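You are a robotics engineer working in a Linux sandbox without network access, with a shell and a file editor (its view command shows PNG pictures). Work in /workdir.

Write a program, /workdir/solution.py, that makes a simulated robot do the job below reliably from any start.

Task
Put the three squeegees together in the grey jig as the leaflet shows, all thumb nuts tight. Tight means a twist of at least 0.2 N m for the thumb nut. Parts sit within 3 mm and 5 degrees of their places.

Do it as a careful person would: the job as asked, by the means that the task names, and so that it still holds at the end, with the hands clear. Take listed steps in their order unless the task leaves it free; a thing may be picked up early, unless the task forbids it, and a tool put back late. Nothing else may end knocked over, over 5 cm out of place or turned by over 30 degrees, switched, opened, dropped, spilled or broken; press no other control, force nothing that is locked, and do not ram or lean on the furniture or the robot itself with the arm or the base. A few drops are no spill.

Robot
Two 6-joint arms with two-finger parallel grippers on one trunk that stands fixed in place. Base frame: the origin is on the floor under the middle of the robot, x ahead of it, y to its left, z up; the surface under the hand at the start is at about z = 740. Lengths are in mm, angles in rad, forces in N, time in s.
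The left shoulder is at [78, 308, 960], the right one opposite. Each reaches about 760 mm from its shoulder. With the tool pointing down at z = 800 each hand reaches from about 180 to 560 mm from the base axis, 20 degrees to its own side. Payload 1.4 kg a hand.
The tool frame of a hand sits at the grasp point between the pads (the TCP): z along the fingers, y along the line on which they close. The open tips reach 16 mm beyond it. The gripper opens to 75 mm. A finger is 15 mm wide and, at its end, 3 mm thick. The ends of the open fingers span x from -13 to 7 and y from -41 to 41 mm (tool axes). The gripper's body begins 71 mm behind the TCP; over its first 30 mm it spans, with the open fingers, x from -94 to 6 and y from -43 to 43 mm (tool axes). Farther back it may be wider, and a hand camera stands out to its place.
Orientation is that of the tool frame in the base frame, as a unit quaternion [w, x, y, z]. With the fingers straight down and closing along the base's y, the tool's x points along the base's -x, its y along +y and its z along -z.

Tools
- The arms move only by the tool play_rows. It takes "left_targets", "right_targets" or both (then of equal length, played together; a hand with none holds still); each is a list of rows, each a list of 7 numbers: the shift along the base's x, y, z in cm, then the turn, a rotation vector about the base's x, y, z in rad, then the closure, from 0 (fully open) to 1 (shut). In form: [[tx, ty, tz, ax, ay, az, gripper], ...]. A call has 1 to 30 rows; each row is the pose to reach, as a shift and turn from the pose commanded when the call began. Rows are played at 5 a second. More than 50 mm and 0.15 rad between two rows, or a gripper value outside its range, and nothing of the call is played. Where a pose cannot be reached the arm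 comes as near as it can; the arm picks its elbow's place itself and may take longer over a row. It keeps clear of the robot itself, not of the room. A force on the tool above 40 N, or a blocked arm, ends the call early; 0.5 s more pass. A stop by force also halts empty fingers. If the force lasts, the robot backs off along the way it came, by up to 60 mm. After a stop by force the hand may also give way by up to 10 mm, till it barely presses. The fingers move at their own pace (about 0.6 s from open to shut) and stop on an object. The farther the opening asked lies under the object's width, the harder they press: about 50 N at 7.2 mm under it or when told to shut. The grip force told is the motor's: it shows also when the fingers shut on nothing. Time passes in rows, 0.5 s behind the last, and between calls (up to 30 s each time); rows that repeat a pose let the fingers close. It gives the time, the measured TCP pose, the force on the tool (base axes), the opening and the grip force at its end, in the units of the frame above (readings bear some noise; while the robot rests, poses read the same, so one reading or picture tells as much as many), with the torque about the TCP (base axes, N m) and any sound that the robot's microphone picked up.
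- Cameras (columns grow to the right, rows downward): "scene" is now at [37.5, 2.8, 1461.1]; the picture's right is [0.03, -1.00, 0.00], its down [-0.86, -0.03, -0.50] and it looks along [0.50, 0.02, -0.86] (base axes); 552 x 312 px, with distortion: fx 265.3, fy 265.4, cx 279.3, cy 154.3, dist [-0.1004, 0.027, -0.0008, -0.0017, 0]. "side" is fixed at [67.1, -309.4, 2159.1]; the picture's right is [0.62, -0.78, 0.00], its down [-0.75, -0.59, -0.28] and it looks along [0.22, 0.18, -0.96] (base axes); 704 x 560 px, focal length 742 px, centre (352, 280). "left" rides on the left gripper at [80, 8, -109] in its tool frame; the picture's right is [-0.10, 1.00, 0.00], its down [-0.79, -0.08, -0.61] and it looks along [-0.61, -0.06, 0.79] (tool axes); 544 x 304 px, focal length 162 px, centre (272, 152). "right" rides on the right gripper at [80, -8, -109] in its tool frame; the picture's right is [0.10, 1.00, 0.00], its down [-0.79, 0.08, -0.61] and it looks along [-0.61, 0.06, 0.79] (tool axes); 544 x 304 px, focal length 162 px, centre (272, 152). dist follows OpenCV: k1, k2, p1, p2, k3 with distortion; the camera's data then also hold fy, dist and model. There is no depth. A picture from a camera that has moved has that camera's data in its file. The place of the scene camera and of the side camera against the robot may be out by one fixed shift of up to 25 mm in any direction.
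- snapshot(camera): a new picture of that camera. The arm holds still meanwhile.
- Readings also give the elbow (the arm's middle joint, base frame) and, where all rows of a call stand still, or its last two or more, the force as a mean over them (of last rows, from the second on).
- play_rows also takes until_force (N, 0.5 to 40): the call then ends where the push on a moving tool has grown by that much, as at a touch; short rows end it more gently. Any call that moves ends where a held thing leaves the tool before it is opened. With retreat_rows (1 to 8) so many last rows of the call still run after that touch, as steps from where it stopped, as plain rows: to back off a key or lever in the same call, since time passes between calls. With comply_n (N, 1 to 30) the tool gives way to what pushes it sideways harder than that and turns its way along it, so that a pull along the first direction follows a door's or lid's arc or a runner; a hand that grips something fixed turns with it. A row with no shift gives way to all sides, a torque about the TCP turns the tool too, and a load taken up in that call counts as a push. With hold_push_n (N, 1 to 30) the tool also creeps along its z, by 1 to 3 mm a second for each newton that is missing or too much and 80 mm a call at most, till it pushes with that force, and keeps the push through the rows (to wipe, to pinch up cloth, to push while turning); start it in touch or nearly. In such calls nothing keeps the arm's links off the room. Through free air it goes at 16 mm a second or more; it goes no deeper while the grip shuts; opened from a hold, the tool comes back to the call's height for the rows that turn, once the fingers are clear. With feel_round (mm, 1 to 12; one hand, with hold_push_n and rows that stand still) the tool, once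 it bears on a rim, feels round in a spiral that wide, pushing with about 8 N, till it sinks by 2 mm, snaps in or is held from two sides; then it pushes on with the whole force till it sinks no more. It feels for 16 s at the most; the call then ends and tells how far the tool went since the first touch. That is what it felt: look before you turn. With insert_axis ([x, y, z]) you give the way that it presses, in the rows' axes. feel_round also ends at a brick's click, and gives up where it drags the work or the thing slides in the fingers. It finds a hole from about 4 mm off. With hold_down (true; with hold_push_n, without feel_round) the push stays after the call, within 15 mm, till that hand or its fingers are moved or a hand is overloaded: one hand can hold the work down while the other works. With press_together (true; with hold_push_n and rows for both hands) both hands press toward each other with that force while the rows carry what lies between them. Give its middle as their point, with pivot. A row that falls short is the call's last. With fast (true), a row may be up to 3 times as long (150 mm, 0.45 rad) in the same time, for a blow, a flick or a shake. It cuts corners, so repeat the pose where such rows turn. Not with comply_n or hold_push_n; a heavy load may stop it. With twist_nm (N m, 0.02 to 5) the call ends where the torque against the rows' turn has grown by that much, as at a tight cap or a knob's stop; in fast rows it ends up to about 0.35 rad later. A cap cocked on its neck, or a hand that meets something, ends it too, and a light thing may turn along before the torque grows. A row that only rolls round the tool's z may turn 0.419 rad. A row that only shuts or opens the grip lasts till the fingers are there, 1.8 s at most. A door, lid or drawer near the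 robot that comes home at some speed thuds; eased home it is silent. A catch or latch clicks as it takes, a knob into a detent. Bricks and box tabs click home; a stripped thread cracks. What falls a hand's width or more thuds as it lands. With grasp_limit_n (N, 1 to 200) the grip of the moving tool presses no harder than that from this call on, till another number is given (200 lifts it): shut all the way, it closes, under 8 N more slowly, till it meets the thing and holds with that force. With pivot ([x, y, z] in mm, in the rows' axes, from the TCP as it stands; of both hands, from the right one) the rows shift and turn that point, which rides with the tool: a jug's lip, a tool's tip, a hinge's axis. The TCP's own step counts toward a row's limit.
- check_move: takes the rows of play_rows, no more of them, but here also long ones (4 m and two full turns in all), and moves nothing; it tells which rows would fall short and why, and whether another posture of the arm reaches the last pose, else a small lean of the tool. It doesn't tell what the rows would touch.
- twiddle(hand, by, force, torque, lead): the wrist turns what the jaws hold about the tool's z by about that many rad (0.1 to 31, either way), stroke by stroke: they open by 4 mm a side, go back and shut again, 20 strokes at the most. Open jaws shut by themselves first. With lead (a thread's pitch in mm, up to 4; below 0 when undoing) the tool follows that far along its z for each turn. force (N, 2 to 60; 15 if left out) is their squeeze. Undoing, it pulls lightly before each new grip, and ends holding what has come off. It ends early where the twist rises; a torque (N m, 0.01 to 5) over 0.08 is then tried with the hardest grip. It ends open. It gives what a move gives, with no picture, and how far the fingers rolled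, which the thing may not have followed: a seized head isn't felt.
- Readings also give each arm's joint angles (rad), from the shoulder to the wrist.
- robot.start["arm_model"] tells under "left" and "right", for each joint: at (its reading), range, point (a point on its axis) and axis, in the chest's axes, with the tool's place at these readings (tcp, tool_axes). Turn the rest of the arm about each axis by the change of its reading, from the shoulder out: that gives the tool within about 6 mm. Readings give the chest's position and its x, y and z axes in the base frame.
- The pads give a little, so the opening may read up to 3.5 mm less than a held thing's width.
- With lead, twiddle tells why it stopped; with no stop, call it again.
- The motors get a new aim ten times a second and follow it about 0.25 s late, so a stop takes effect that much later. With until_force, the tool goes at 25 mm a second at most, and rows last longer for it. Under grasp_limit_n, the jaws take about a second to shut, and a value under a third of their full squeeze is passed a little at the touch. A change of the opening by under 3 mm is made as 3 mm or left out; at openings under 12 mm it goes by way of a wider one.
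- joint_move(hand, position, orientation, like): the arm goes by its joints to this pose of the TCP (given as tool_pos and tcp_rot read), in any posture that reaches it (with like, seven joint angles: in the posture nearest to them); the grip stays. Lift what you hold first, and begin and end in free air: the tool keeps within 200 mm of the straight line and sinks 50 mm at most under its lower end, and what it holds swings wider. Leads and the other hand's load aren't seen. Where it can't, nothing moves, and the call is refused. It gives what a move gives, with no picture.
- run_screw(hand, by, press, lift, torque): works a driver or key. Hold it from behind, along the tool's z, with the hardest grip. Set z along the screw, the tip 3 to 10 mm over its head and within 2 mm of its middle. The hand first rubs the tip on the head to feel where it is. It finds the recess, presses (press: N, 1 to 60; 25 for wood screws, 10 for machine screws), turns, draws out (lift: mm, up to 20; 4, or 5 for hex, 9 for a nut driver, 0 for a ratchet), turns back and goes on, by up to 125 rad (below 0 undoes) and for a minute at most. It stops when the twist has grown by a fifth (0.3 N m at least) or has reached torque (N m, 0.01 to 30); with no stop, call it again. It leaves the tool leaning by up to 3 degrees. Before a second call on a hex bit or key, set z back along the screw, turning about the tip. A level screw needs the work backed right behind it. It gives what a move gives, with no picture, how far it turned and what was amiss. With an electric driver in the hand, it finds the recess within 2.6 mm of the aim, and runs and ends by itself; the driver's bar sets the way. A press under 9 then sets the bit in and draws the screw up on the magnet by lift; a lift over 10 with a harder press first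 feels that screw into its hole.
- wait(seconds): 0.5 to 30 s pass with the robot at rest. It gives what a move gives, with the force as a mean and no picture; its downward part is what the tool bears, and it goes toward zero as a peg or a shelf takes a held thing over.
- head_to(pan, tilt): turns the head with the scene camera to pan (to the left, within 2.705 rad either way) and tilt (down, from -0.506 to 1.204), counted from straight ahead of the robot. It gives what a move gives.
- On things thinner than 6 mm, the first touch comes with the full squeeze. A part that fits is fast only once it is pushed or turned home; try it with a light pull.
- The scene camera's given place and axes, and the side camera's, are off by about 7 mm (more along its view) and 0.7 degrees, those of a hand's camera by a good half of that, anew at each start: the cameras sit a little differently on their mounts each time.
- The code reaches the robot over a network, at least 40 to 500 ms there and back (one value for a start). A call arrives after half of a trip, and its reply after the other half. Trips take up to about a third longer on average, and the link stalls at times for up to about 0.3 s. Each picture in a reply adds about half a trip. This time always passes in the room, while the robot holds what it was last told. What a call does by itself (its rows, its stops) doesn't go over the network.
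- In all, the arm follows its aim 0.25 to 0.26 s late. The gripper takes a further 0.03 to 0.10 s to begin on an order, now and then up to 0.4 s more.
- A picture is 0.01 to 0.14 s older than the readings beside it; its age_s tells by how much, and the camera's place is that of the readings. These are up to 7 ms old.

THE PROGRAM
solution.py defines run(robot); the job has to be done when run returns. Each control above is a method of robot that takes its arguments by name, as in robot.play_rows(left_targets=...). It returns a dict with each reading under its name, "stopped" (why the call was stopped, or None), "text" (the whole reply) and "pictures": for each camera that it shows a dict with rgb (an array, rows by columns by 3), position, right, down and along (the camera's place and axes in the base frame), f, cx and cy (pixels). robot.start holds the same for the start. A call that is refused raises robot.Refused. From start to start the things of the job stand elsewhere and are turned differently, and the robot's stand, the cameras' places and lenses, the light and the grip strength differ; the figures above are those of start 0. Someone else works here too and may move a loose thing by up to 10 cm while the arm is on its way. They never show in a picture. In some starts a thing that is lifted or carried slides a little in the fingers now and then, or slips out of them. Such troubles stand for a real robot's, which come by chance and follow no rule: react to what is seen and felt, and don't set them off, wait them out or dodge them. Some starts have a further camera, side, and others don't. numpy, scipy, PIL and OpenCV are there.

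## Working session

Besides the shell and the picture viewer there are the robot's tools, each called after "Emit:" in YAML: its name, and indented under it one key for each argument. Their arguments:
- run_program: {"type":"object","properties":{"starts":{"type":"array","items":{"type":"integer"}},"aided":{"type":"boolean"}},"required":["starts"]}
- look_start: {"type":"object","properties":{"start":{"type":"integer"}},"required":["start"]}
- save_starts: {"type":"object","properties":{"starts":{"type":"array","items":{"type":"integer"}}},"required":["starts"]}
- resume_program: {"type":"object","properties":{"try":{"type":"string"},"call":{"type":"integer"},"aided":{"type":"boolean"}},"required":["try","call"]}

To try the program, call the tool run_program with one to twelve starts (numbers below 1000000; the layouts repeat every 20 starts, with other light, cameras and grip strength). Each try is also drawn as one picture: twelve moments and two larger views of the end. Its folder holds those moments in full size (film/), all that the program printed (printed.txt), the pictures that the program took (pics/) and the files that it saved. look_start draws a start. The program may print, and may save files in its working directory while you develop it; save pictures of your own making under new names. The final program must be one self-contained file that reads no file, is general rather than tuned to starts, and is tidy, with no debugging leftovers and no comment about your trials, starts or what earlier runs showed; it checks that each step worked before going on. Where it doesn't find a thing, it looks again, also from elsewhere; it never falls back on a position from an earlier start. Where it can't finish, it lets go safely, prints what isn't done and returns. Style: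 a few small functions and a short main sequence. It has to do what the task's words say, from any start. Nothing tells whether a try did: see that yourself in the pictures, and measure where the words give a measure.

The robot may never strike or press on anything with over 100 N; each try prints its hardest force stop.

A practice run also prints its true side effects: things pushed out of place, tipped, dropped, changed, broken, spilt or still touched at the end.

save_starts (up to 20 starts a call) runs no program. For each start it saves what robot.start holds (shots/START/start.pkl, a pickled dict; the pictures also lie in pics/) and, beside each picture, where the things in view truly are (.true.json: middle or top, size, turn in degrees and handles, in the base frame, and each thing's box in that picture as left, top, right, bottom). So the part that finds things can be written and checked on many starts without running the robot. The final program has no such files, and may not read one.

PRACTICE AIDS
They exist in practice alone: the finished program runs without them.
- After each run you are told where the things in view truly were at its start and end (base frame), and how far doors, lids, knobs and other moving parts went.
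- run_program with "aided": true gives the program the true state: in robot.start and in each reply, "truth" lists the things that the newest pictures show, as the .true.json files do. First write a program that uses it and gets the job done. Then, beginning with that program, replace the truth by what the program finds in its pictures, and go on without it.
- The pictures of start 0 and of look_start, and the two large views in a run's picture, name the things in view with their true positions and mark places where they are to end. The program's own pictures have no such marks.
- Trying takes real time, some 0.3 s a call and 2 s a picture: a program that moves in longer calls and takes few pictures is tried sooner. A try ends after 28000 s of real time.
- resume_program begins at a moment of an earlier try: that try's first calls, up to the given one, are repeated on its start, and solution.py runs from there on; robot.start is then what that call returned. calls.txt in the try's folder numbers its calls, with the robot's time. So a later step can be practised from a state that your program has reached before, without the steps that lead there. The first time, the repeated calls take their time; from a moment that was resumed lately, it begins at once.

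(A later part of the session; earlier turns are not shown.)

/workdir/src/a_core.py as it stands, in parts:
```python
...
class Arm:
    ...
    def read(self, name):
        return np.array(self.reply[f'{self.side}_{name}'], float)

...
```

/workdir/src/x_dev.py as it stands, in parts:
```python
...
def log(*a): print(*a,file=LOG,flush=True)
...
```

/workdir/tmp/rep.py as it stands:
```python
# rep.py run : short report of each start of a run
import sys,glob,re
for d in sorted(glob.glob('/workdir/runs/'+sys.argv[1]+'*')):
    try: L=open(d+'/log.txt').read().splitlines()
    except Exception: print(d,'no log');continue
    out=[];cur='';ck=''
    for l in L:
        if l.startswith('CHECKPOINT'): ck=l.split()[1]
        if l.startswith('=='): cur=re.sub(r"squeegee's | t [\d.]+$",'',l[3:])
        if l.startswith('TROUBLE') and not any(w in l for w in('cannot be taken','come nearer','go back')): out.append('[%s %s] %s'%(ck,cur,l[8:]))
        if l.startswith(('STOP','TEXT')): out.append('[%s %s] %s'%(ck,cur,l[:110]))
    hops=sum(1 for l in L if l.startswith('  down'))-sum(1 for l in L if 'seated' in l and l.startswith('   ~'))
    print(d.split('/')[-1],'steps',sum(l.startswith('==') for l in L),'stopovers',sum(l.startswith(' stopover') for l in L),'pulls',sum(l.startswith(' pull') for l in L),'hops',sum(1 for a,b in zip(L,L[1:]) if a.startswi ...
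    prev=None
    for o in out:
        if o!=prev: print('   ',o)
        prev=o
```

```bash
cd /workdir; python3 tmp/rep.py 029; grep -A14 'pull left\|pull right' runs/029_start102/log.txt | head -18; grep -B3 -A8 'return_jig' runs/029_start100/log.txt | cut -c1-150 | head -30
```

```text
029_start100 steps 32 stopovers 2 pulls 3 hops 23 last: return_jig
    [657 place short right nut] TEXT 681 left hand out of reach, approached as far as the arm can: row 4 (row 4: the arm would meet the robot'
    [657 place short right nut] TEXT 683 left hand out of reach, approached as far as the arm can: row 1 (row 1: the arm would meet the robot'
    [657 place short right nut] TEXT 684 left hand out of reach, approached as far as the arm can: row 2 (row 2: the arm would meet the robot'
    [657 place short right nut] TEXT 686 left hand out of reach, approached as far as the arm can: row 1 (row 1: the arm would meet the robot'
    [657 place short right nut] TEXT 688 left hand out of reach, approached as far as the arm can: row 1 (row 1: the arm would meet the robot'
    [657 place short right nut] TEXT 690 left hand out of reach, approached as far as the arm can: row 1 (row 1: the arm would meet the robot'
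    [657 place short right nut] TEXT 692 left hand out of reach, approached as far as the arm can: row 1 (row 1: the arm would meet the robot'
    [657 place short right nut] TEXT 694 left hand out of reach, approached as far as the arm can: row 1 (row 1: the arm would meet the robot'
    [657 place short right nut] TEXT 696 left hand out of reach, approached as far as the arm can: row 1 (row 1: the arm would meet the robot'
    [657 place short right nut] TEXT 697 left hand out of reach, approached as far as the arm can: row 2 (row 2: the arm would meet the robot'
    [657 place short right nut] TEXT 699 left hand out of reach, approached as far as the arm can: row 2 (row 2: the arm would meet the robot'
    [657 place short right nut] TEXT 701 left hand out of reach, approached as far as the arm can: row 1 (row 1: the arm would meet the robot'
    [657 place short right nut] TEXT 703 left hand out of reach, approached as far as the arm can: row 1 (row 1: the arm would meet the robot'
    [657 place short right nut] TEXT 705 left hand out of reach, approached as far as the arm can: row 1 (row 1: the arm would meet the robot'
    [657 place short right nut] TEXT 709 left hand out of reach, approached as far as the arm can: row 1 (row 1: the arm would meet the robot'
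    [657 place short right nut] TEXT 710 left hand out of reach, approached as far as the arm can: row 2 (row 2: the arm would meet the robot'
    [657 place short right nut] TEXT 712 left hand out of reach, approached as far as the arm can: row 1 (row 1: the arm would meet the robot'
    [657 place short right nut] TEXT 714 left hand out of reach, approached as far as the arm can: row 1 (row 1: the arm would meet the robot'
    [657 place short right nut] TEXT 716 left hand out of reach, approached as far as the arm can: row 1 (row 1: the arm would meet the robot'
    [657 place short right nut] TEXT 718 left hand out of reach, approached as far as the arm can: row 1 (row 1: the arm would meet the robot'
    [657 place short right nut] TEXT 720 left hand out of reach, approached as far as the arm can: row 1 (row 1: the arm would meet the robot'
    [657 place short right nut] TEXT 722 left hand out of reach, approached as far as the arm can: row 1 (row 1: the arm would meet the robot'
    [657 place short right nut] TEXT 723 left hand out of reach, approached as far as the arm can: row 2 (row 2: the arm would meet the robot'
    [657 place short right nut] TEXT 725 left hand out of reach, approached as far as the arm can: row 1 (row 1: the arm would meet the robot'
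    [657 place short right nut] TEXT 727 left hand out of reach, approached as far as the arm can: row 1 (row 1: the arm would meet the robot'
    [657 place short right nut] TEXT 731 left hand out of reach, approached as far as the arm can: row 1 (row 1: the arm would meet the robot'
    [657 place short right nut] TEXT 735 left hand out of reach, approached as far as the arm can: row 1 (row 1: the arm would meet the robot'
    [657 place short right nut] TEXT 736 left hand out of reach, approached as far as the arm can: row 2 (row 2: the arm would meet the robot'
    [657 place short right nut] TEXT 738 left hand out of reach, approached as far as the arm can: row 1 (row 1: the arm would meet the robot'
    [657 place short right nut] TEXT 742 left hand out of reach, approached as far as the arm can: row 1 (row 1: the arm would meet the robot'
    [657 place short right nut] TEXT 746 left hand out of reach, approached as far as the arm can: row 1 (row 1: the arm would meet the robot'
    [657 place short right nut] TEXT 748 left hand out of reach, approached as far as the arm can: row 1 (row 1: the arm would meet the robot'
    [657 place short right nut] TEXT 749 left hand out of reach, approached as far as the arm can: row 2 (row 2: the arm would meet the robot'
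    [657 place short right nut] TEXT 751 left hand out of reach, approached as far as the arm can: row 1 (row 1: the arm would meet the robot'
    [657 place short right nut] TEXT 753 left hand out of reach, approached as far as the arm can: row 1 (row 1: the arm would meet the robot'
    [657 place short right nut] TEXT 755 left hand out of reach, approached as far as the arm can: row 1 (row 1: the arm would meet the robot'
    [657 place short right nut] TEXT 757 left hand out of reach, approached as far as the arm can: row 1 (row 1: the arm would meet the robot'
    [657 place short right nut] TEXT 759 left hand out of reach, approached as far as the arm can: row 1 (row 1: the arm would meet the robot'
    [657 place short right nut] TEXT 761 left hand out of reach, approached as far as the arm can: row 1 (row 1: the arm would meet the robot'
    [657 place short right nut] TEXT 762 left hand out of reach, approached as far as the arm can: row 2 (row 2: the arm would meet the robot'
    [657 place short right nut] TEXT 764 left hand out of reach, approached as far as the arm can: row 1 (row 1: the arm would meet the robot'
    [657 place short right nut] TEXT 770 left hand out of reach, approached as far as the arm can: row 1 (row 1: the arm would meet the robot'
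    [657 place short right nut] TEXT 774 left hand out of reach, approached as far as the arm can: row 1 (row 1: the arm would meet the robot'
    [657 place short right nut] TEXT 777 left hand out of reach, approached as far as the arm can: row 2 (row 2: the arm would meet the robot'
    [657 place short right nut] TEXT 779 left hand out of reach, approached as far as the arm can: row 1 (row 1: the arm would meet the robot'
    [657 place short right nut] TEXT 781 left hand out of reach, approached as far as the arm can: row 1 (row 1: the arm would meet the robot'
    [657 place short right nut] TEXT 783 left hand out of reach, approached as far as the arm can: row 1 (row 1: the arm would meet the robot'
    [657 place short right nut] TEXT 785 left hand out of reach, approached as far as the arm can: row 1 (row 1: the arm would meet the robot'
    [657 place short right nut] TEXT 787 left hand out of reach, approached as far as the arm can: row 1 (row 1: the arm would meet the robot'
    [657 place short right nut] TEXT 788 left hand out of reach, approached as far as the arm can: row 2 (row 2: the arm would meet the robot'
    [657 place short right nut] TEXT 790 left hand out of reach, approached as far as the arm can: row 1 (row 1: the arm would meet the robot'
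    [657 place short right nut] TEXT 794 left hand out of reach, approached as far as the arm can: row 1 (row 1: the arm would meet the robot'
    [657 place short right nut] TEXT 796 left hand out of reach, approached as far as the arm can: row 1 (row 1: the arm would meet the robot'
    [657 place short right nut] TEXT 800 left hand out of reach, approached as far as the arm can: row 1 (row 1: the arm would meet the robot'
    [657 place short right nut] TEXT 801 left hand out of reach, approached as far as the arm can: row 2 (row 2: the arm would meet the robot'
    [657 place short right nut] TEXT 803 left hand out of reach, approached as far as the arm can: row 1 (row 1: the arm would meet the robot'
    [657 place short right nut] TEXT 805 left hand out of reach, approached as far as the arm can: row 1 (row 1: the arm would meet the robot'
    [657 place short right nut] TEXT 807 left hand out of reach, approached as far as the arm can: row 1 (row 1: the arm would meet the robot'
    [657 place short right nut] TEXT 809 left hand out of reach, approached as far as the arm can: row 1 (row 1: the arm would meet the robot'
    [657 place short right nut] TEXT 811 left hand out of reach, approached as far as the arm can: row 1 (row 1: the arm would meet the robot'
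    [657 place short right nut] TEXT 813 left hand out of reach, approached as far as the arm can: row 1 (row 1: the arm would meet the robot'
    [657 place short right nut] TEXT 814 left hand out of reach, approached as far as the arm can: row 2 (row 2: the arm would meet the robot'
    [657 place short right nut] TEXT 816 left hand out of reach, approached as far as the arm can: row 1 (row 1: the arm would meet the robot'
    [657 place short right nut] TEXT 817 left hand out of reach, approached as far as the arm can: row 20 (row 20: joint 4 at its end (1 is at
    [657 place short right nut] TEXT 818 left hand out of reach, approached as far as the arm can: row 1 (row 1: joint 4 at its end (1 is at t
    [657 place short right nut] TEXT 821 left hand out of reach, approached as far as the arm can: row 4 (row 4: joint 4 at its end (1 is at t
    [657 place short right nut] the short squeegee's right nut does not go into its place
    [1358 place long right nut] the long squeegee's right nut does not go into its place
    [1706 return_jig] TEXT 1712 left hand out of reach, approached as far as the arm can: row 3 (row 3: the arm would meet the robot
    [1706 return_jig] TEXT 1713 left hand out of reach, approached as far as the arm can: row 2 (row 2: the arm would meet the robot
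    [1706 return_jig] TEXT 1714 left hand out of reach, approached as far as the arm can: row 1 (row 1: the arm would meet the robot
    [1706 return_jig] TEXT 1715 left hand out of reach, approached as far as the arm can: row 1 (row 1: the arm would meet the robot
    [1706 return_jig] TEXT 1716 left hand out of reach, approached as far as the arm can: row 1 (row 1: the arm would meet the robot
    [1706 return_jig] TEXT 1717 left hand out of reach, approached as far as the arm can: row 2 (row 2: the arm would meet the robot
    [1706 return_jig] TEXT 1718 left hand out of reach, approached as far as the arm can: row 1 (row 1: the arm would meet the robot
    [1706 return_jig] TEXT 1719 left hand out of reach, approached as far as the arm can: row 1 (row 1: the arm would meet the robot
    [1706 return_jig] TEXT 1720 left hand out of reach, approached as far as the arm can: row 1 (row 1: the arm would meet the robot
    [1706 return_jig] TEXT 1721 left hand out of reach, approached as far as the arm can: row 1 (row 1: the arm would meet the robot
    [1706 return_jig] TEXT 1722 left hand out of reach, approached as far as the arm can: row 1 (row 1: the arm would meet the robot
    [1706 return_jig] TEXT 1723 left hand out of reach, approached as far as the arm can: row 1 (row 1: the arm would meet the robot
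    [1706 return_jig] TEXT 1724 left hand out of reach, approached as far as the arm can: row 1 (row 1: the arm would meet the robot
    [1706 return_jig] TEXT 1725 left hand out of reach, approached as far as the arm can: row 1 (row 1: the arm would meet the robot
    [1706 return_jig] TEXT 1726 left hand out of reach, approached as far as the arm can: row 1 (row 1: the arm would meet the robot
    [1706 return_jig] TEXT 1727 left hand out of reach, approached as far as the arm can: row 1 (row 1: the arm would meet the robot
    [1706 return_jig] TEXT 1728 left hand out of reach, approached as far as the arm can: row 1 (row 1: the arm would meet the robot
    [1706 return_jig] TEXT 1729 left hand out of reach, approached as far as the arm can: row 1 (row 1: the arm would meet the robot
    [1706 return_jig] TEXT 1730 left hand out of reach, approached as far as the arm can: row 1 (row 1: the arm would meet the robot
    [1706 return_jig] TEXT 1731 left hand out of reach, approached as far as the arm can: row 1 (row 1: the arm would meet the robot
    [1706 return_jig] TEXT 1732 left hand out of reach, approached as far as the arm can: row 1 (row 1: the arm would meet the robot
    [1706 return_jig] TEXT 1733 left hand out of reach, approached as far as the arm can: row 1 (row 1: the arm would meet the robot
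    [1706 return_jig] TEXT 1734 left hand out of reach, approached as far as the arm can: row 1 (row 1: the arm would meet the robot
    [1706 return_jig] TEXT 1735 left hand out of reach, approached as far as the arm can: row 5 (row 5: the arm would meet the robot
    [1706 return_jig] TEXT 1736 left hand out of reach, approached as far as the arm can: row 1 (row 1: the arm would meet the robot
    [1706 return_jig] TEXT 1738 left hand out of reach, approached as far as the arm can: row 17 (row 17: the arm can't take that po
    [1706 return_jig] TEXT 1739 left hand out of reach, approached as far as the arm can: row 1 (row 1: the arm can't take that pose
    [1706 return_jig] TEXT 1740 left hand out of reach, approached as far as the arm can: row 1 (row 1: the arm can't take that pose
    [1706 return_jig] TEXT 1741 left hand out of reach, approached as far as the arm can: row 2 (row 2: the arm can't take that pose
    [1706 return_jig] a place is out of the left arm's reach
    [1706 return_jig] TEXT 1743 left hand out of reach, approached as far as the arm can: row 1 (row 1: the arm can't take that pose
029_start102 steps 7 stopovers 0 pulls 5 hops 0 last: fetch_jig
029_start103 steps 25 stopovers 4 pulls 4 hops 12 last: place long bar
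    [165 place long handle] the long handle is not where it was
    [323 place long rubber] a thing is not where it was
    [323 place long rubber] the long rubber does not go into its place
    [661 place long bar] the jig is not where it was
029_start105 steps 11 stopovers 1 pulls 1 hops 1 last: place long handle
    [184 place long handle] STOP 228 stopped in row 20 (left hand): the held thing left the tool; the commanded pose is now the measured o
    [184 place long handle] the long handle is not in the fingers
    [184 place long handle] the long handle is not to be found
029_start107 steps 33 stopovers 5 pulls 4 hops 18 last: place long left nut
    [71 fetch_jig] STOP 93 stopped in row 1 (right hand): the force on the tool passed its limit at 40 N (the readings are from a
    [344 place long rubber] a thing is not where it was
    [544 place short left nut] STOP 563 stopped in row 3 (left hand): the held thing left the tool; the commanded pose is now the measured on
    [1123 place long left nut] the long squeegee's left nut does not go into its place
    [1123 place long left nut] the long squeegee's left nut does not sit in its place
    [1123 place long left nut] the long squeegee's left nut is not where it was
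029_start109 steps 7 stopovers 0 pulls 5 hops 0 last: fetch_jig
 pull left (301.6 121.9 772.9 y0.6 t0.0 9.9)
   ~78 pull  0.99 [-0.7 -2.1 0.2 | -0.2 0.1 -0.0] (402.3 123.7 740.2 y-89.4 t-0.0 0.2)
  lowered [0.4 -0.3 -0.2 | 0.2 -0.0 0.2] [1.3 0.1 4. ] None
  drag 0.2 [ 5.02 -1.05  0.12] [ 3.1 -1.   5. ] [-3.    0.63 -0.03]
  drag 0.4 [ 6.25 -0.95  0.07] [ 4.  -0.4  6.5] [-6.7   1.22  0.08]
  drag 0.6 [11.84 -0.92 -0.24] [ 7.4  0.9 11. ] [-13.62   1.86   0.72]
  drag 0.8 [15.82 -2.91 -1.33] [10.6  0.  15.7] [-22.66   3.65   2.68]
  drag 1.0 [21.59 -1.67 -2.36] [14.7  0.1 21.7] [-34.65   4.78   6.23]
  drag 1.0 [19.97 -0.89 -3.31] [19.   0.4 22.7] [-45.41   4.98  10.65]
  drag 1.0 [18.13 -0.22 -5.44] [20.5 -0.2 27. ] [-54.82   4.58  16.49]
  drag 1.0 [16.58 -0.68 -4.88] [22.6 -1.  22.6] [-63.21   4.48  21.97]
TROUBLE the jig does not come nearer
== fetch_jig t 129.5
jig (402.9 122.9 740.0 y-89.4 t0.1 0.0) 0.98
 pull left (300.2 121.8 772.9 y0.6 t0.0 9.9)
   ~95 pull  0.97 [-0.6 -2.4 -0.0 | -0.1 0.1 -0.0] (400.5 123.5 740.0 y-89.4 t-0.0 0.1)
  lowered [-0.8 0.4 0.5 | 0.1 -0.1 0.1] [ 0.5 -0.3  1.5] None
  drag 0.2 [ 2.95 -0.01  0.27] [ 3.3 -1.2  5.9] [-1.76  0.   -0.14]
   ~1705 seat  0.72 [-0.1 0.0 -0.0 | -0.0 0.0 -0.2] 
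   ~1705 seated long squeegee's right nut 0.67 [-0.1 -0.5 -0.2 | 0.1 -1.2 -0.0] 
CHECKPOINT 1706
== return_jig t 2664.1
jig (361.3 -36.9 740.0 y-91.5 t0.1 0.0) 0.78
TEXT 1712 left hand out of reach, approached as far as the arm can: row 3 (row 3: the arm would meet the robot's body; short by 10.0 mm and 0.0 rad)
TEXT 1713 left hand out of reach, approached as far as the arm can: row 2 (row 2: the arm would meet the robot's body; short by 5.0 mm and 0.0 rad)
  lowered [-1.7 0.2 30.2 | 0.2 -0.3 0.2] [0.5 0.5 0.9] None
TEXT 1714 left hand out of reach, approached as far as the arm can: row 1 (row 1: the arm would meet the robot's body; short by 5.0 mm and 0.0 rad)
  drag 0.05 [-7.77  1.88 30.17] [-0.1  0.8  0.7] [  4.27   0.02 -18.36]
TEXT 1715 left hand out of reach, approached as far as the arm can: row 1 (row 1: the arm would meet the robot's body; short by 7.0 mm and 0.0 rad)
  drag 0.11 [-15.71   2.1   30.17] [-0.2  1.1  0.3] [ 13.05   1.19 -37.35]
```

```bash
cd /workdir; sed -i "s/if l.startswith(('STOP','TEXT')): out.append('\[%s %s\] %s'%(ck,cur,l\[:110\]))/if l.startswith(('STOP','TEXT')): out.append('[%s %s] %s'%(ck,cur,re.sub(r'[\\\\d.]+','',l.replace('out of reach, approached as far as the arm can','')) [:75] if l[0]=='T' else l[:75]))/" tmp/rep.py; sed -n '/CHECKPOINT 1123/,$p' runs/029_start107/log.txt | grep -v '^   ~.*\(seat \|pick\)' | cut -c1-140 | awk '/line/{l=$0;next} /hold/{h=$0;next} /~.*jig/{j=$0;next} /lowered/{print l} /down/{print h; print j} {print}' | head -70
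```

```text
CHECKPOINT 1123
== place long squeegee's left nut t 1782.7
jig (398.0 -16.9 740.0 y-90.3 t-0.1 0.0) 0.77
  spotted (566.0 334.0 749.0 y0.0 t0.0 0.0) 0.49
   ~1131 examine long squeegee's left nut 0.89 [-0.4 5.2 1.2 | -8.0 -2.3 151.3] (565.6 339.2 750.2 y151.3 t-3.1 5.3)
 plan left (562.1 338.5 769.7 y11.3 t-0.0 -10.0) (480.3 54.5 795.4 y-30.3 t-0.0 -9.9) 0.17

  lowered [0.2 -0.6 -0.0 | 0.1 -0.1 -0.3] [ 0.5 -0.1 -0.2] None
  gripped -0.0 24.5 [-0.4 0.3 0.1 | -0.0 0.1 0.2]
  line (0, 0) 0.26 17.4 [-0.0 0.0 17.5 | 0.1 -0.1 -0.1]
  lowered [2.0 -0.5 11.1 | 0.1 -0.3 -0.1] [ 1.8 -1.2  2.4] stopped in row 3 (left hand): the force on the tool changed by as much as was ask
   ~1152 hold long squeegee's left nut 0.9 [-1.1 -0.0 0.8 | -0.0 -2.5 -0.0] 
   ~1152 jig  0.63 [-0.8 -0.5 -0.7 | -0.2 0.1 -0.0] 
  down 1.43 14.3
  line (1, 0) 0.26 18.4 [0.3 0.2 18.4 | -0.1 -0.2 -0.0]
  lowered [1.8 0.8 12.4 | -0.1 -0.2 0.1] [ 0.2 -1.   1.1] stopped in row 2 (left hand): the force on the tool changed by as much as was aske
   ~1161 hold long squeegee's left nut 0.9 [-1.3 0.0 1.0 | -0.0 -2.6 -0.0] 
   ~1161 jig  0.61 [0.4 0.0 0.1 | -0.0 -0.2 0.0] 
  down 1.27 14.6
  line (-1, 0) 0.42 16.2 [-0.0 0.6 16.2 | -0.1 0.5 0.1]
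  lowered [-0.6 -0.2 4.8 | -0.0 0.4 0.1] [ 1.   0.3 -1.7] stopped in row 2 (left hand): the force on the tool changed by as much as was aske
   ~1170 hold long squeegee's left nut 0.6 [-0.5 0.1 1.3 | -0.0 -4.7 -0.0] 
   ~1170 jig  0.59 [-0.4 -0.6 -0.2 | 0.2 0.2 -0.1] 
  down 1.65 7.1
  line (0, 1) 1.77 16.0 [1.2 1.8 16.0 | 0.2 1.3 -1.1]
  lowered [-0.2 2.1 9.3 | 0.4 0.4 -0.1] [ 0.4 -1.1  0.2] stopped in row 3 (left hand): the force on the tool changed by as much as was asked
   ~1184 slid long squeegee's left nut 0.54 [6.0 -0.2 -3.8 | 0.0 10.7 -0.0] 
   ~1184 hold long squeegee's left nut 0.49 [-0.2 0.2 1.1 | -0.1 -3.6 -0.0] 
   ~1184 jig  0.48 [-0.9 -0.0 -0.5 | -0.9 0.6 -0.0] 
  down 4.81 7.3
  line (0, -1) 2.36 16.6 [-2.3 0.5 16.6 | 0.1 0.5 0.4]
  lowered [-1.7 -0.5 9.7 | -0.4 1.0 0.1] [-2.4  1.5 -1.5] stopped in row 2 (left hand): the force on the tool changed by as much as was aske
   ~1198 slid long squeegee's left nut 0.51 [2.2 0.1 -0.3 | -0.1 -5.0 -0.0] 
   ~1198 hold long squeegee's left nut 0.46 [-0.3 -0.2 1.3 | 0.1 -3.9 0.0] 
   ~1198 jig  0.51 [-1.7 0.4 -0.5 | -0.0 0.4 0.1] 
  down 1.72 9.9
   ~1206 slid long squeegee's left nut 0.79 [-3.3 0.0 4.2 | 0.0 -7.8 0.0] 
  line (2, 0) 8.13 18.9 [7.6 -2.4 19.0 | 0.1 2.0 0.3]
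  lowered [4.0 -0.4 14.7 | 0.3 -0.6 0.2] [-0.8  1.  -2.1] stopped in row 3 (left hand): the force on the tool changed by as much as was aske
   ~1211 hold long squeegee's left nut 0.65 [0.5 0.1 0.9 | -0.1 -3.7 -0.0] 
   ~1211 jig  0.5 [-1.1 1.1 0.6 | 0.1 0.2 -0.0] 
  down 5.01 15.0
   ~1215 slid long squeegee's left nut 0.6 [7.2 -0.6 -4.2 | 0.1 4.0 -0.0] 
  line (-2, 0) 4.19 18.2 [-3.1 3.0 18.2 | 0.2 0.1 -0.2]
  lowered [-0.3 2.3 16.0 | 0.6 0.2 -0.5] [-0.4  0.7 -2. ] stopped in row 2 (left hand): the force on the tool changed by as much as was aske
   ~1224 hold long squeegee's left nut 0.51 [-0.4 0.2 1.5 | -0.1 -4.8 -0.0] 
   ~1224 jig  0.48 [-1.4 0.2 0.2 | -0.0 0.2 -0.1] 
  down 5.45 18.1
  line (1, 1) 1.36 19.2 [-1.5 -0.2 19.2 | -0.1 0.1 -0.4]
  lowered [0.4 -0.7 16.2 | -0.3 -0.1 -0.4] [ 2.  -0.5 -0.8] stopped in row 2 (left hand): the force on the tool changed by as much as was as
   ~1237 hold long squeegee's left nut 0.6 [-0.8 0.1 1.8 | -0.0 -5.5 -0.0] 
   ~1237 jig  0.51 [0.4 0.1 0.3 | 0.1 -0.1 -0.0] 
  down 0.96 17.6
   ~1239 slid long squeegee's left nut 0.74 [-3.4 -0.0 4.4 | 0.1 -7.4 0.0] 
   ~1241 slid long squeegee's left nut 0.83 [-2.5 0.0 4.1 | 0.0 -9.3 0.0] 
   ~1243 slid long squeegee's left nut 0.52 [7.1 -0.6 -4.0 | 0.1 -0.5 0.0] 
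  line (-1, -1) 2.35 14.1 [-2.3 0.7 14.1 | 0.5 1.1 0.1]
  lowered [2.6 2.0 6.4 | 0.8 -0.0 0.2] [-0.3 -1.3 -2.5] stopped in row 3 (left hand): the force on the tool changed by as much as was asked;
   ~1251 hold long squeegee's left nut 0.5 [0.2 0.3 1.0 | -0.1 -3.9 -0.0] 
   ~1251 jig  0.51 [-1.1 0.1 -1.0 | -0.2 0.3 0.4] 
  down 2.54 11.4
   ~1255 slid long squeegee's left nut 0.66 [6.6 -0.5 -4.1 | 0.1 8.6 -0.0] 
   ~1261 slid long squeegee's left nut 0.62 [4.5 -0.4 -2.5 | 0.1 9.9 -0.0] 
  line (1, -1) 2.63 13.2 [-2.6 0.8 13.2 | -0.2 3.1 -0.6]
  lowered [1.2 1.1 5.3 | 0.4 0.3 -0.5] [ 0.1 -0.3 -1.2] stopped in row 3 (left hand): the force on the tool changed by as much as was asked;
   ~1265 hold long squeegee's left nut 0.81 [-0.5 0.1 1.3 | -0.0 -4.1 -0.0] 
   ~1265 jig  0.46 [-1.0 -1.1 -1.6 | -0.4 0.4 -0.1] 
  down 3.7 11.9
  line (-1, 1) 2.31 15.7 [-0.7 -2.1 15.7 | -0.6 0.1 0.2]
  lowered [-0.7 -0.2 12.0 | -0.5 0.4 0.4] [-1.4  0.8 -1.3] stopped in row 2 (left hand): the force on the tool changed by as much as was ask
```

```bash
cd /workdir; grep -l feel_round runs/*/solution.py dev/* 2>/dev/null; for f in $(grep -l feel_round runs/*/solution.py); do d=$(dirname $f); echo "== $d"; grep -n feel_round $f | cut -c1-220; grep -i -m6 'felt\|feel\|sank\|spiral' $d/printed.txt | cut -c1-330; done
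```

```text
(no output)
```

```bash
cd /workdir; cat > tmp/ins.py <<'EOF'
import sys,glob,re
for d in sorted(glob.glob('/workdir/runs/'+sys.argv[1]+'*')):
    L=open(d+'/log.txt').read().splitlines();cur='';out=[];n=0
    def flush():
        if out: print(d[-3:],cur,'|',' '.join(out[:4]),'...%d'%len(out) if len(out)>4 else '')
    for l in L:
        if l.startswith('=='): flush();out=[];cur=re.sub(r"place |squeegee's | t [\d.]+$",'',l[3:])
        if l.startswith(' plan'): m=re.findall(r'\(([^)]*)\)',l)[1].split();cur+=' %s lean%.0f'%(l.split()[1][0],float(m[5]))
        if l.startswith('  line'): line=l.split(')')[1].split()[0];n+=1
        if l.startswith('  lowered'): low=l.split('[')[1].split()[:3]
        if l.startswith('  down'): out.append('{n%d a%s L%s D%s}'%(n,line,','.join(low),'/'.join(l.split()[1:])));n=0
    flush()
EOF
python3 tmp/ins.py 029
```

```text
100 short handle l lean-0 | {n5 a0.73 L-0.3,-0.0,1.9 D0.59/1.3} 
100 medium handle l lean0 | {n5 a0.75 L0.4,0.3,1.4 D0.37/0.3} 
100 long handle l lean-25 | {n5 a0.9 L0.7,-0.1,1.7 D0.3/0.8} 
100 short rubber r lean-0 | {n5 a0.49 L0.2,0.6,1.0 D0.37/15.2} 
100 medium rubber r lean-0 | {n5 a0.43 L0.5,-0.1,0.9 D1.61/13.1} 
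100 long rubber r lean10 | {n5 a2.8 L-0.0,-0.8,1.4 D1.71/14.5} 
100 short bar r lean-0 | {n5 a0.77 L0.1,-0.5,0.4 D0.72/5.8} 
100 medium bar r lean-0 | {n4 a0.25 L-0.6,-0.2,1.2 D0.65/8.9} 
100 long bar r lean-0 | {n5 a0.61 L0.1,0.2,1.3 D0.58/10.0} 
100 short left nut l lean-0 | {n5 a0.99 L0.2,0.1,7.6 D0.02/9.6} {n5 a0.69 L-0.2,-0.5,6.9 D0.87/9.7} {n5 a0.68 L0.4,0.1,7.7 D1.16/9.6} {n5 a0.99 L-0.3,-0.0,7.6 D1.41/9.5} ...6
100 short right nut l lean-0 | {n5 a17.6 L21.1,-1.5,-7.8 D18.41/8.9} {n5 a17.9 L22.4,1.3,-8.5 D8.5/0.1} {n5 a19.24 L22.1,-1.3,-8.2 D18.05/10.5} {n5 a18.45 L22.0,-1.8,-7.7 D17.89/10.7} ...11
100 short right nut l lean-0 | {n5 a2.15 L0.7,-0.6,8.2 D0.47/10.4} {n2 a0.21 L0.9,-0.9,1.2 D2.3/3.8} 
100 medium left nut l lean-0 | {n5 a1.02 L0.6,-0.2,2.5 D4.27/0.9} {n5 a0.48 L-1.2,1.1,12.0 D2.54/12.8} {n4 a0.46 L1.2,0.6,10.9 D3.94/7.2} {n5 a2.5 L0.5,-0.4,2.3 D0.76/4.8} 
100 medium right nut l lean-10 | {n2 a0.18 L0.9,0.1,5.0 D1.39/7.1} {n5 a4.12 L2.7,-1.2,12.1 D1.82/13.5} {n5 a3.31 L1.1,0.5,4.9 D1.42/7.0} 
100 long left nut l lean-0 | {n5 a1.2 L0.7,-0.8,2.6 D1.87/4.7} 
100 long right nut r lean-0 | {n3 a0.39 L1.9,-1.1,5.5 D2.27/8.9} {n5 a1.73 L-0.6,-0.3,5.4 D0.43/7.2} {n5 a1.59 L-0.3,0.5,5.2 D2.11/7.5} {n5 a3.09 L0.4,-0.7,6.2 D3.11/8.3} ...11
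100 long right nut r lean-0 | {n5 a5.21 L-0.7,-0.1,10.7 D4.94/7.5} {n5 a2.91 L0.0,0.6,6.6 D1.86/7.7} {n5 a4.97 L0.0,-0.2,4.9 D1.96/1.2} 
103 short handle l lean-0 | {n5 a0.84 L0.4,0.1,2.4 D0.27/1.2} 
103 medium handle l lean5 | {n2 a0.33 L0.7,0.6,1.3 D1.02/0.7} 
103 long handle l lean-0 | {n2 a0.47 L0.7,-0.3,0.6 D0.21/0.6} 
103 short rubber r lean0 | {n4 a0.48 L0.7,-0.2,0.7 D0.64/13.7} 
103 medium rubber r lean-5 | {n5 a2.61 L-0.2,-0.3,1.1 D1.01/14.2} 
103 long rubber r lean-25 | {n5 a1.18 L6.2,-0.0,13.8 D1.88/28.0} {n3 a0.36 L6.2,0.2,12.3 D0.6/27.7} {n5 a0.68 L7.1,0.5,13.5 D1.39/27.9} {n2 a0.45 L5.7,0.5,13.9 D1.28/28.5} ...11
103 long rubber r lean-25 | {n4 a0.47 L5.7,1.5,11.4 D1.36/25.5} {n5 a1.46 L5.7,-0.8,10.3 D2.8/25.6} {n5 a1.37 L0.7,0.2,3.0 D1.61/16.6} 
103 short bar r lean0 | {n5 a0.85 L-0.3,-0.1,0.2 D0.94/6.3} 
103 medium bar r lean-5 | {n5 a0.41 L1.1,-0.3,0.8 D2.23/10.0} 
105 short handle l lean0 | {n5 a0.45 L-0.4,-0.2,0.9 D0.99/0.9} 
105 medium handle l lean-15 | {n5 a1.63 L0.3,0.3,1.5 D1.25/3.5} {n5 a0.68 L0.6,0.1,1.4 D0.8/0.9} 
107 short handle l lean0 | {n5 a0.77 L0.2,0.2,1.3 D0.45/1.0} 
107 medium handle l lean0 | {n2 a0.41 L-0.9,0.3,1.1 D0.51/0.6} 
107 long handle l lean5 | {n5 a0.3 L-0.0,-0.0,4.0 D1.94/6.0} {n5 a0.86 L-0.9,-0.6,7.0 D1.59/7.5} {n5 a0.95 L0.7,-0.1,0.3 D1.21/0.1} 
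107 short rubber r lean-0 | {n5 a0.77 L0.9,-0.0,0.7 D0.87/13.4} 
107 medium rubber r lean-0 | {n4 a0.46 L-0.1,-0.8,2.5 D1.01/15.9} 
107 long rubber r lean-10 | {n5 a0.88 L1.0,-0.8,2.8 D0.68/15.6} 
107 short bar r lean-0 | {n3 a0.26 L0.2,-0.3,1.7 D0.97/7.5} 
107 medium bar r lean-0 | {n5 a2.26 L-0.1,0.7,1.3 D0.34/9.5} 
107 long bar r lean-15 | {n5 a1.86 L-0.5,-0.2,1.5 D0.24/7.5} 
107 short left nut l lean0 | {n3 a0.31 L0.5,-0.1,2.7 D4.93/2.4} {n5 a2.04 L0.2,1.0,1.7 D0.38/4.4} 
107 short right nut l lean0 | {n5 a0.43 L0.5,0.9,2.0 D0.51/4.3} 
107 medium left nut l lean0 | {n5 a1.26 L-1.1,-0.2,5.1 D2.63/2.4} 
107 medium right nut l lean-5 | {n5 a1.98 L-0.1,-0.2,5.1 D1.63/8.2} {n5 a1.63 L-0.8,0.3,4.3 D1.35/7.9} {n3 a0.48 L0.1,-0.0,3.4 D1.36/7.7} {n5 a0.12 L-0.9,-0.1,5.2 D1.4/7.9} ...6
107 long left nut l lean-10 | {n4 a0.26 L2.0,-0.5,11.1 D1.43/14.3} {n3 a0.26 L1.8,0.8,12.4 D1.27/14.6} {n3 a0.42 L-0.6,-0.2,4.8 D1.65/7.1} {n5 a1.77 L-0.2,2.1,9.3 D4.81/7.3} ...11
107 long left nut l lean-5 | {n5 a1.06 L-0.6,-0.8,0.0 D1.49/2.5} 
107 long left nut l lean-5 | {n5 a1.96 L0.5,-0.0,1.1 D1.29/3.4} 
107 long left nut l lean-5 | {n4 a0.34 L0.0,0.2,1.8 D1.58/3.8} 
```

```bash
cd /workdir; for r in "029_start100:place short squeegee's left nut" "029_start107:place medium squeegee's right nut"; do echo "## $r"; sed -n "/== ${r#*:}/,/CHECKPOINT/p" runs/${r%%:*}/log.txt | awk '/hold/{h=$1" "$6" "$7$8","$9","$10} /~.*jig/{j=$3} /~.*seat /{s=$3} /line/{l=l" "j"/"s"@"$5} /lowered/{print l; l=""; w=$2" "$3" "$4" F"$9$10" "$11" "$12} /down/{print "   ",h,"|",w,"|",$0,j,s}' | cut -c1-170; done
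```

```text
## 029_start100:place short squeegee's left nut

 0.72/0.57@32.6 0.69/0.58@18.0 0.71/0.56@16.7 0.71/0.56@17.7 0.7/0.61@18.7 0.7/0.61@|
    ~508 nut 0.8[1.2,0.6,0.3 | [0.2 0.1 7.6 F[-1.-0.2 -0.1] stopped |   down 0.02 9.6 0.71 0.66
 0.69/0.6@15.8 0.69/0.58@17.7 0.69/0.6@17.9 0.7/0.58@16.7 0.7/0.58@16.7 0.7/0.58@|
    ~522 nut 0.8[1.2,0.5,0.4 | [-0.2 -0.5 6.9 F[-0.30.7 -0.5] stopped |   down 0.87 9.7 0.68 0.62
 0.7/0.62@15.8 0.72/0.6@16.7 0.72/0.59@16.8 0.73/0.62@18.8 0.72/0.55@18.2 0.72/0.55@|
    ~536 nut 0.81[1.3,0.7,0.1 | [0.4 0.1 7.7 F[-1.8-0.1 -1.3] stopped |   down 1.16 9.6 0.72 0.66
 0.73/0.59@16.3 0.7/0.56@18.6 0.72/0.6@17.6 0.7/0.61@17.6 0.7/0.6@18.5 0.7/0.6@|
    ~550 nut 0.83[1.3,0.7,0.2 | [-0.3 -0.0 7.6 F[0.30.4 1.3] stopped |   down 1.41 9.5 0.7 0.57
 0.69/0.6@15.3 0.73/0.6@17.6 0.72/0.6@18.0 0.68/0.6@17.8 0.68/0.6@|
    ~561 nut 0.78[1.4,0.9,0.1 | [0.4 0.4 8.0 F[-0.80.7 -1. ] |   down 1.53 9.4 0.7 0.59
 0.69/0.55@16.4 0.7/0.61@17.3 0.72/0.59@18.5 0.7/0.6@18.3
    ~571 nut 0.53[1.5,0.6,-0.0 | [-0.6 -0.1 0.8 F[0.31.3 0.4] None |   down 2.97 2.5 0.72 0.67
## 029_start107:place medium squeegee's right nut

 0.69/0.72@33.7 0.65/0.74@18.8 0.66/0.72@16.0 0.67/0.74@17.5 0.64/0.72@19.7 0.64/0.72@|
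    ~977 nut 0.69[-0.9,0.0,1.2 | [-0.1 -0.2 5.1 F[-1.62.2 -0.4] stopped |   down 1.63 8.2 0.65 0.72
 0.55/0.24@12.9 0.5/0.11@17.0 0.48/0.12@18.6 0.51/0.16@16.8 0.49/0.12@15.5 0.49/0.12@|
    ~991 nut 0.71[-0.8,0.0,1.1 | [-0.8 0.3 4.3 F[0.30.1 0. ] |   down 1.35 7.9 0.66 0.75
 0.49/0.12@16.5 0.52/0.14@17.2 0.5/0.2@12.5 0.5/0.2@|
    ~1000 nut 0.57[-0.6,0.1,0.8 | [0.1 -0.0 3.4 F[0.2 -0.2 -0.1] |   down 1.36 7.7 0.6 0.75
 0.55/0.16@16.9 0.52/0.17@18.3 0.54/0.22@14.2 0.5/0.15@18.6 0.51/0.13@16.4 0.51/0.13@|
    ~1013 nut 0.56[-0.5,0.1,0.7 | [-0.9 -0.1 5.2 F[-1.40.5 -1.5] stopped |   down 1.4 7.9 0.65 0.74
 0.53/0.14@15.0 0.53/0.14@18.7 0.53/0.11@17.7 0.53/0.11@|
    ~1023 nut 0.54[-0.6,0.1,0.8 | [-1.0 0.4 5.6 F[1.2 -0.7 2.5] |   down 1.19 7.4 0.59 0.73
 0.52/0.19@13.7 0.51/0.16@19.1 0.51/0.17@14.9 0.5/0.16@16.6 0.52/0.1@17.4 0.52/0.1@|
    ~1038 nut 0.46[-0.1,0.2,0.3 | [-1.5 0.9 5.2 F[0.6 -0.8 0.1] |   down 0.67 5.8 0.65 0.76
```

```bash
cd /workdir; sed -n "/== place long rubber/,\$p" runs/029_start103/log.txt | grep -v 'drag\|seat \|spotted' | cut -c1-130 | awk '/plan|TROUBLE|examine|pull/{print} /down/{n++; if(n<3||n>11){print h; print j; print}} /hold/{h=$0} /~.*jig/{j=$0; if($3<.45)print}' | head -60
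```

```text
   ~331 examine long rubber 0.98 [-4.3 -9.8 11.8 | 0.9 1.8 178.2] (637.8 -206.3 760.8 y-91.8 t1.2 -0.5)
 pull right (660.9 -207.0 774.8 y-1.8 t-0.0 -35.0)
   ~333 pull  0.44 [3.5 -0.5 -0.9 | -3.1 2.7 3.0] (637.1 -209.7 759.9 y-88.9 t-3.0 2.8)
TROUBLE a thing is not where it was
   ~341 examine long rubber 0.99 [-3.9 -9.5 12.9 | 0.8 2.0 178.3] (637.5 -205.9 761.9 y-91.7 t1.3 -0.5)
 pull right (660.7 -206.6 775.8 y-1.7 t-0.0 -35.0)
   ~343 pull  0.44 [6.0 -1.1 -3.3 | -3.3 3.0 2.9] (636.2 -211.9 758.6 y-88.9 t-3.3 3.0)
TROUBLE a thing is not where it was
   ~351 examine long rubber 0.99 [-3.5 -8.5 11.1 | 0.8 1.7 178.3] (636.5 -205.5 760.1 y-91.7 t1.1 -0.5)
 pull right (659.7 -206.2 774.0 y-1.7 t0.0 -35.0)
   ~353 pull  0.51 [-2.1 -2.4 -0.5 | -0.4 -0.6 -2.1] (634.2 -203.3 759.5 y-93.7 t-0.4 -0.6)
TROUBLE the long rubber cannot be taken as it lies
   ~377 examine long rubber 0.99 [-2.7 -1.5 8.1 | -0.9 -1.0 -179.1] (583.2 -202.8 757.1 y-95.1 t0.6 -0.6)
 plan right (582.6 -209.7 770.1 y84.9 t0.0 -25.0) (426.6 77.0 777.0 y89.5 t0.0 -25.0) 1.33
   ~398 hold long rubber 0.52 [1.3 0.2 -0.7 | 0.4 -0.0 0.0] 
   ~398 jig  0.66 [-0.6 -0.7 -0.4 | 0.0 -0.1 0.1] 
  down 1.88 28.0
   ~407 hold long rubber 0.56 [0.7 0.2 -0.7 | 0.5 0.0 0.0] 
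   ~407 jig  0.67 [0.4 -0.5 -0.5 | -0.0 -0.0 0.0] 
  down 0.6 27.7
TROUBLE the long rubber does not go into its place
   ~535 examine long rubber 0.99 [-3.1 -0.1 8.7 | -0.5 -1.3 -179.5] (579.8 -197.1 757.7 y-95.5 t0.8 -0.3)
 plan right (579.1 -204.0 770.7 y84.5 t0.0 -25.0) (426.6 77.0 777.0 y89.5 t0.0 -25.0) 1.25
   ~556 hold long rubber 0.89 [-1.3 0.1 0.4 | 0.4 0.2 0.1] 
   ~556 jig  0.64 [-1.0 -2.0 -0.4 | 0.1 -0.2 0.3] 
  down 1.36 25.5
   ~570 hold long rubber 0.91 [-1.3 0.1 0.4 | 0.4 -0.1 0.0] 
   ~570 jig  0.66 [0.1 -1.3 -1.0 | -0.1 -0.3 0.2] 
  down 2.8 25.6
   ~584 hold long rubber 0.82 [-1.3 0.1 0.4 | 0.2 -0.1 0.0] 
   ~584 jig  0.65 [0.9 -0.3 -0.6 | -0.1 -0.2 -0.1] 
  down 1.61 16.6
   ~601 examine short bar 0.77 [-0.7 6.2 8.0 | -0.1 0.3 -1.3] (313.8 -192.7 757.0 y88.7 t-0.1 0.3)
 plan right (313.7 -194.7 772.0 y88.7 t0.0 -0.0) (245.7 83.5 786.1 y89.5 t0.0 0.0) 0.03
   ~624 hold short bar 0.73 [0.3 0.1 0.4 | 0.0 -0.6 -0.1] 
   ~624 jig  0.66 [0.5 1.0 -0.3 | 0.2 0.0 -0.1] 
  down 0.94 6.3
   ~636 examine medium bar 0.81 [-0.2 7.6 7.7 | -0.4 0.5 -1.5] (364.4 -194.2 756.7 y88.5 t-0.4 0.5)
 plan right (364.3 -197.3 771.5 y88.5 t0.0 -5.0) (341.1 81.6 785.8 y89.6 t0.0 -5.0) 0.1
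   ~657 hold medium bar 0.68 [-0.4 -0.0 0.3 | -0.1 3.3 0.0] 
   ~657 jig  0.68 [0.3 0.2 -0.9 | 0.0 0.1 -0.0] 
  down 2.23 10.0
   ~669 examine long bar 0.78 [0.1 7.7 7.0 | -0.2 0.6 1.7] (414.3 -195.5 756.0 y88.7 t-0.2 0.6)
 plan right (414.2 -201.5 769.6 y88.7 t-0.0 -20.0) (435.6 78.3 784.5 y89.7 t0.1 -20.0) 0.9
   ~678 jig  0.27 [1.3 2.5 3.1 | 2.5 0.8 -0.8] 
TROUBLE the jig is not where it was
   ~691 examine long bar 0.81 [0.6 6.7 7.4 | -0.2 0.4 -1.5] (417.3 -197.4 756.4 y88.5 t-0.2 0.4)
 plan right (417.1 -203.4 770.0 y88.5 t-0.0 -20.0) (435.6 78.2 784.5 y89.7 t0.0 -20.0) 0.9
   ~703 jig  0.27 [1.4 2.4 3.0 | 2.4 0.8 -0.8] 
TROUBLE the jig is not where it was
   ~716 examine long bar 0.79 [-1.2 8.4 7.2 | 0.7 0.3 178.3] (419.6 -199.2 756.2 y-91.7 t0.2 -0.4)
 plan right (419.4 -205.2 769.8 y88.3 t0.0 -20.0) (435.6 78.2 784.5 y89.7 t0.0 -20.0) 0.9
   ~728 jig  0.3 [-0.3 -1.1 -2.1 | 1.3 0.8 -0.9] 
TROUBLE the jig is not where it was
   ~741 examine long bar 0.76 [-0.2 8.4 7.6 | 1.0 0.4 178.3] (421.6 -202.2 756.6 y-91.7 t0.3 -0.6)
 plan right (421.5 -208.2 770.2 y88.3 t0.0 -20.0) (435.6 78.2 784.5 y89.7 t0.1 -20.0) 0.9
   ~750 jig  0.29 [1.0 2.6 3.7 | 2.5 0.8 -0.8] 
TROUBLE the jig is not where it was
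   ~763 examine long bar 0.79 [-0.4 8.2 7.4 | -0.3 0.6 -1.7] (423.8 -204.4 756.4 y88.3 t-0.3 0.6)
 plan right (423.7 -210.4 770.0 y88.3 t-0.0 -20.0) (435.7 78.2 784.5 y89.7 t0.0 -20.0) 0.9
```

```bash
cd /workdir; python3 tmp/sh.py 029_start103 333 398 556 678 k=2 c=2 crop=90,0,450,230
```

```text
4
```

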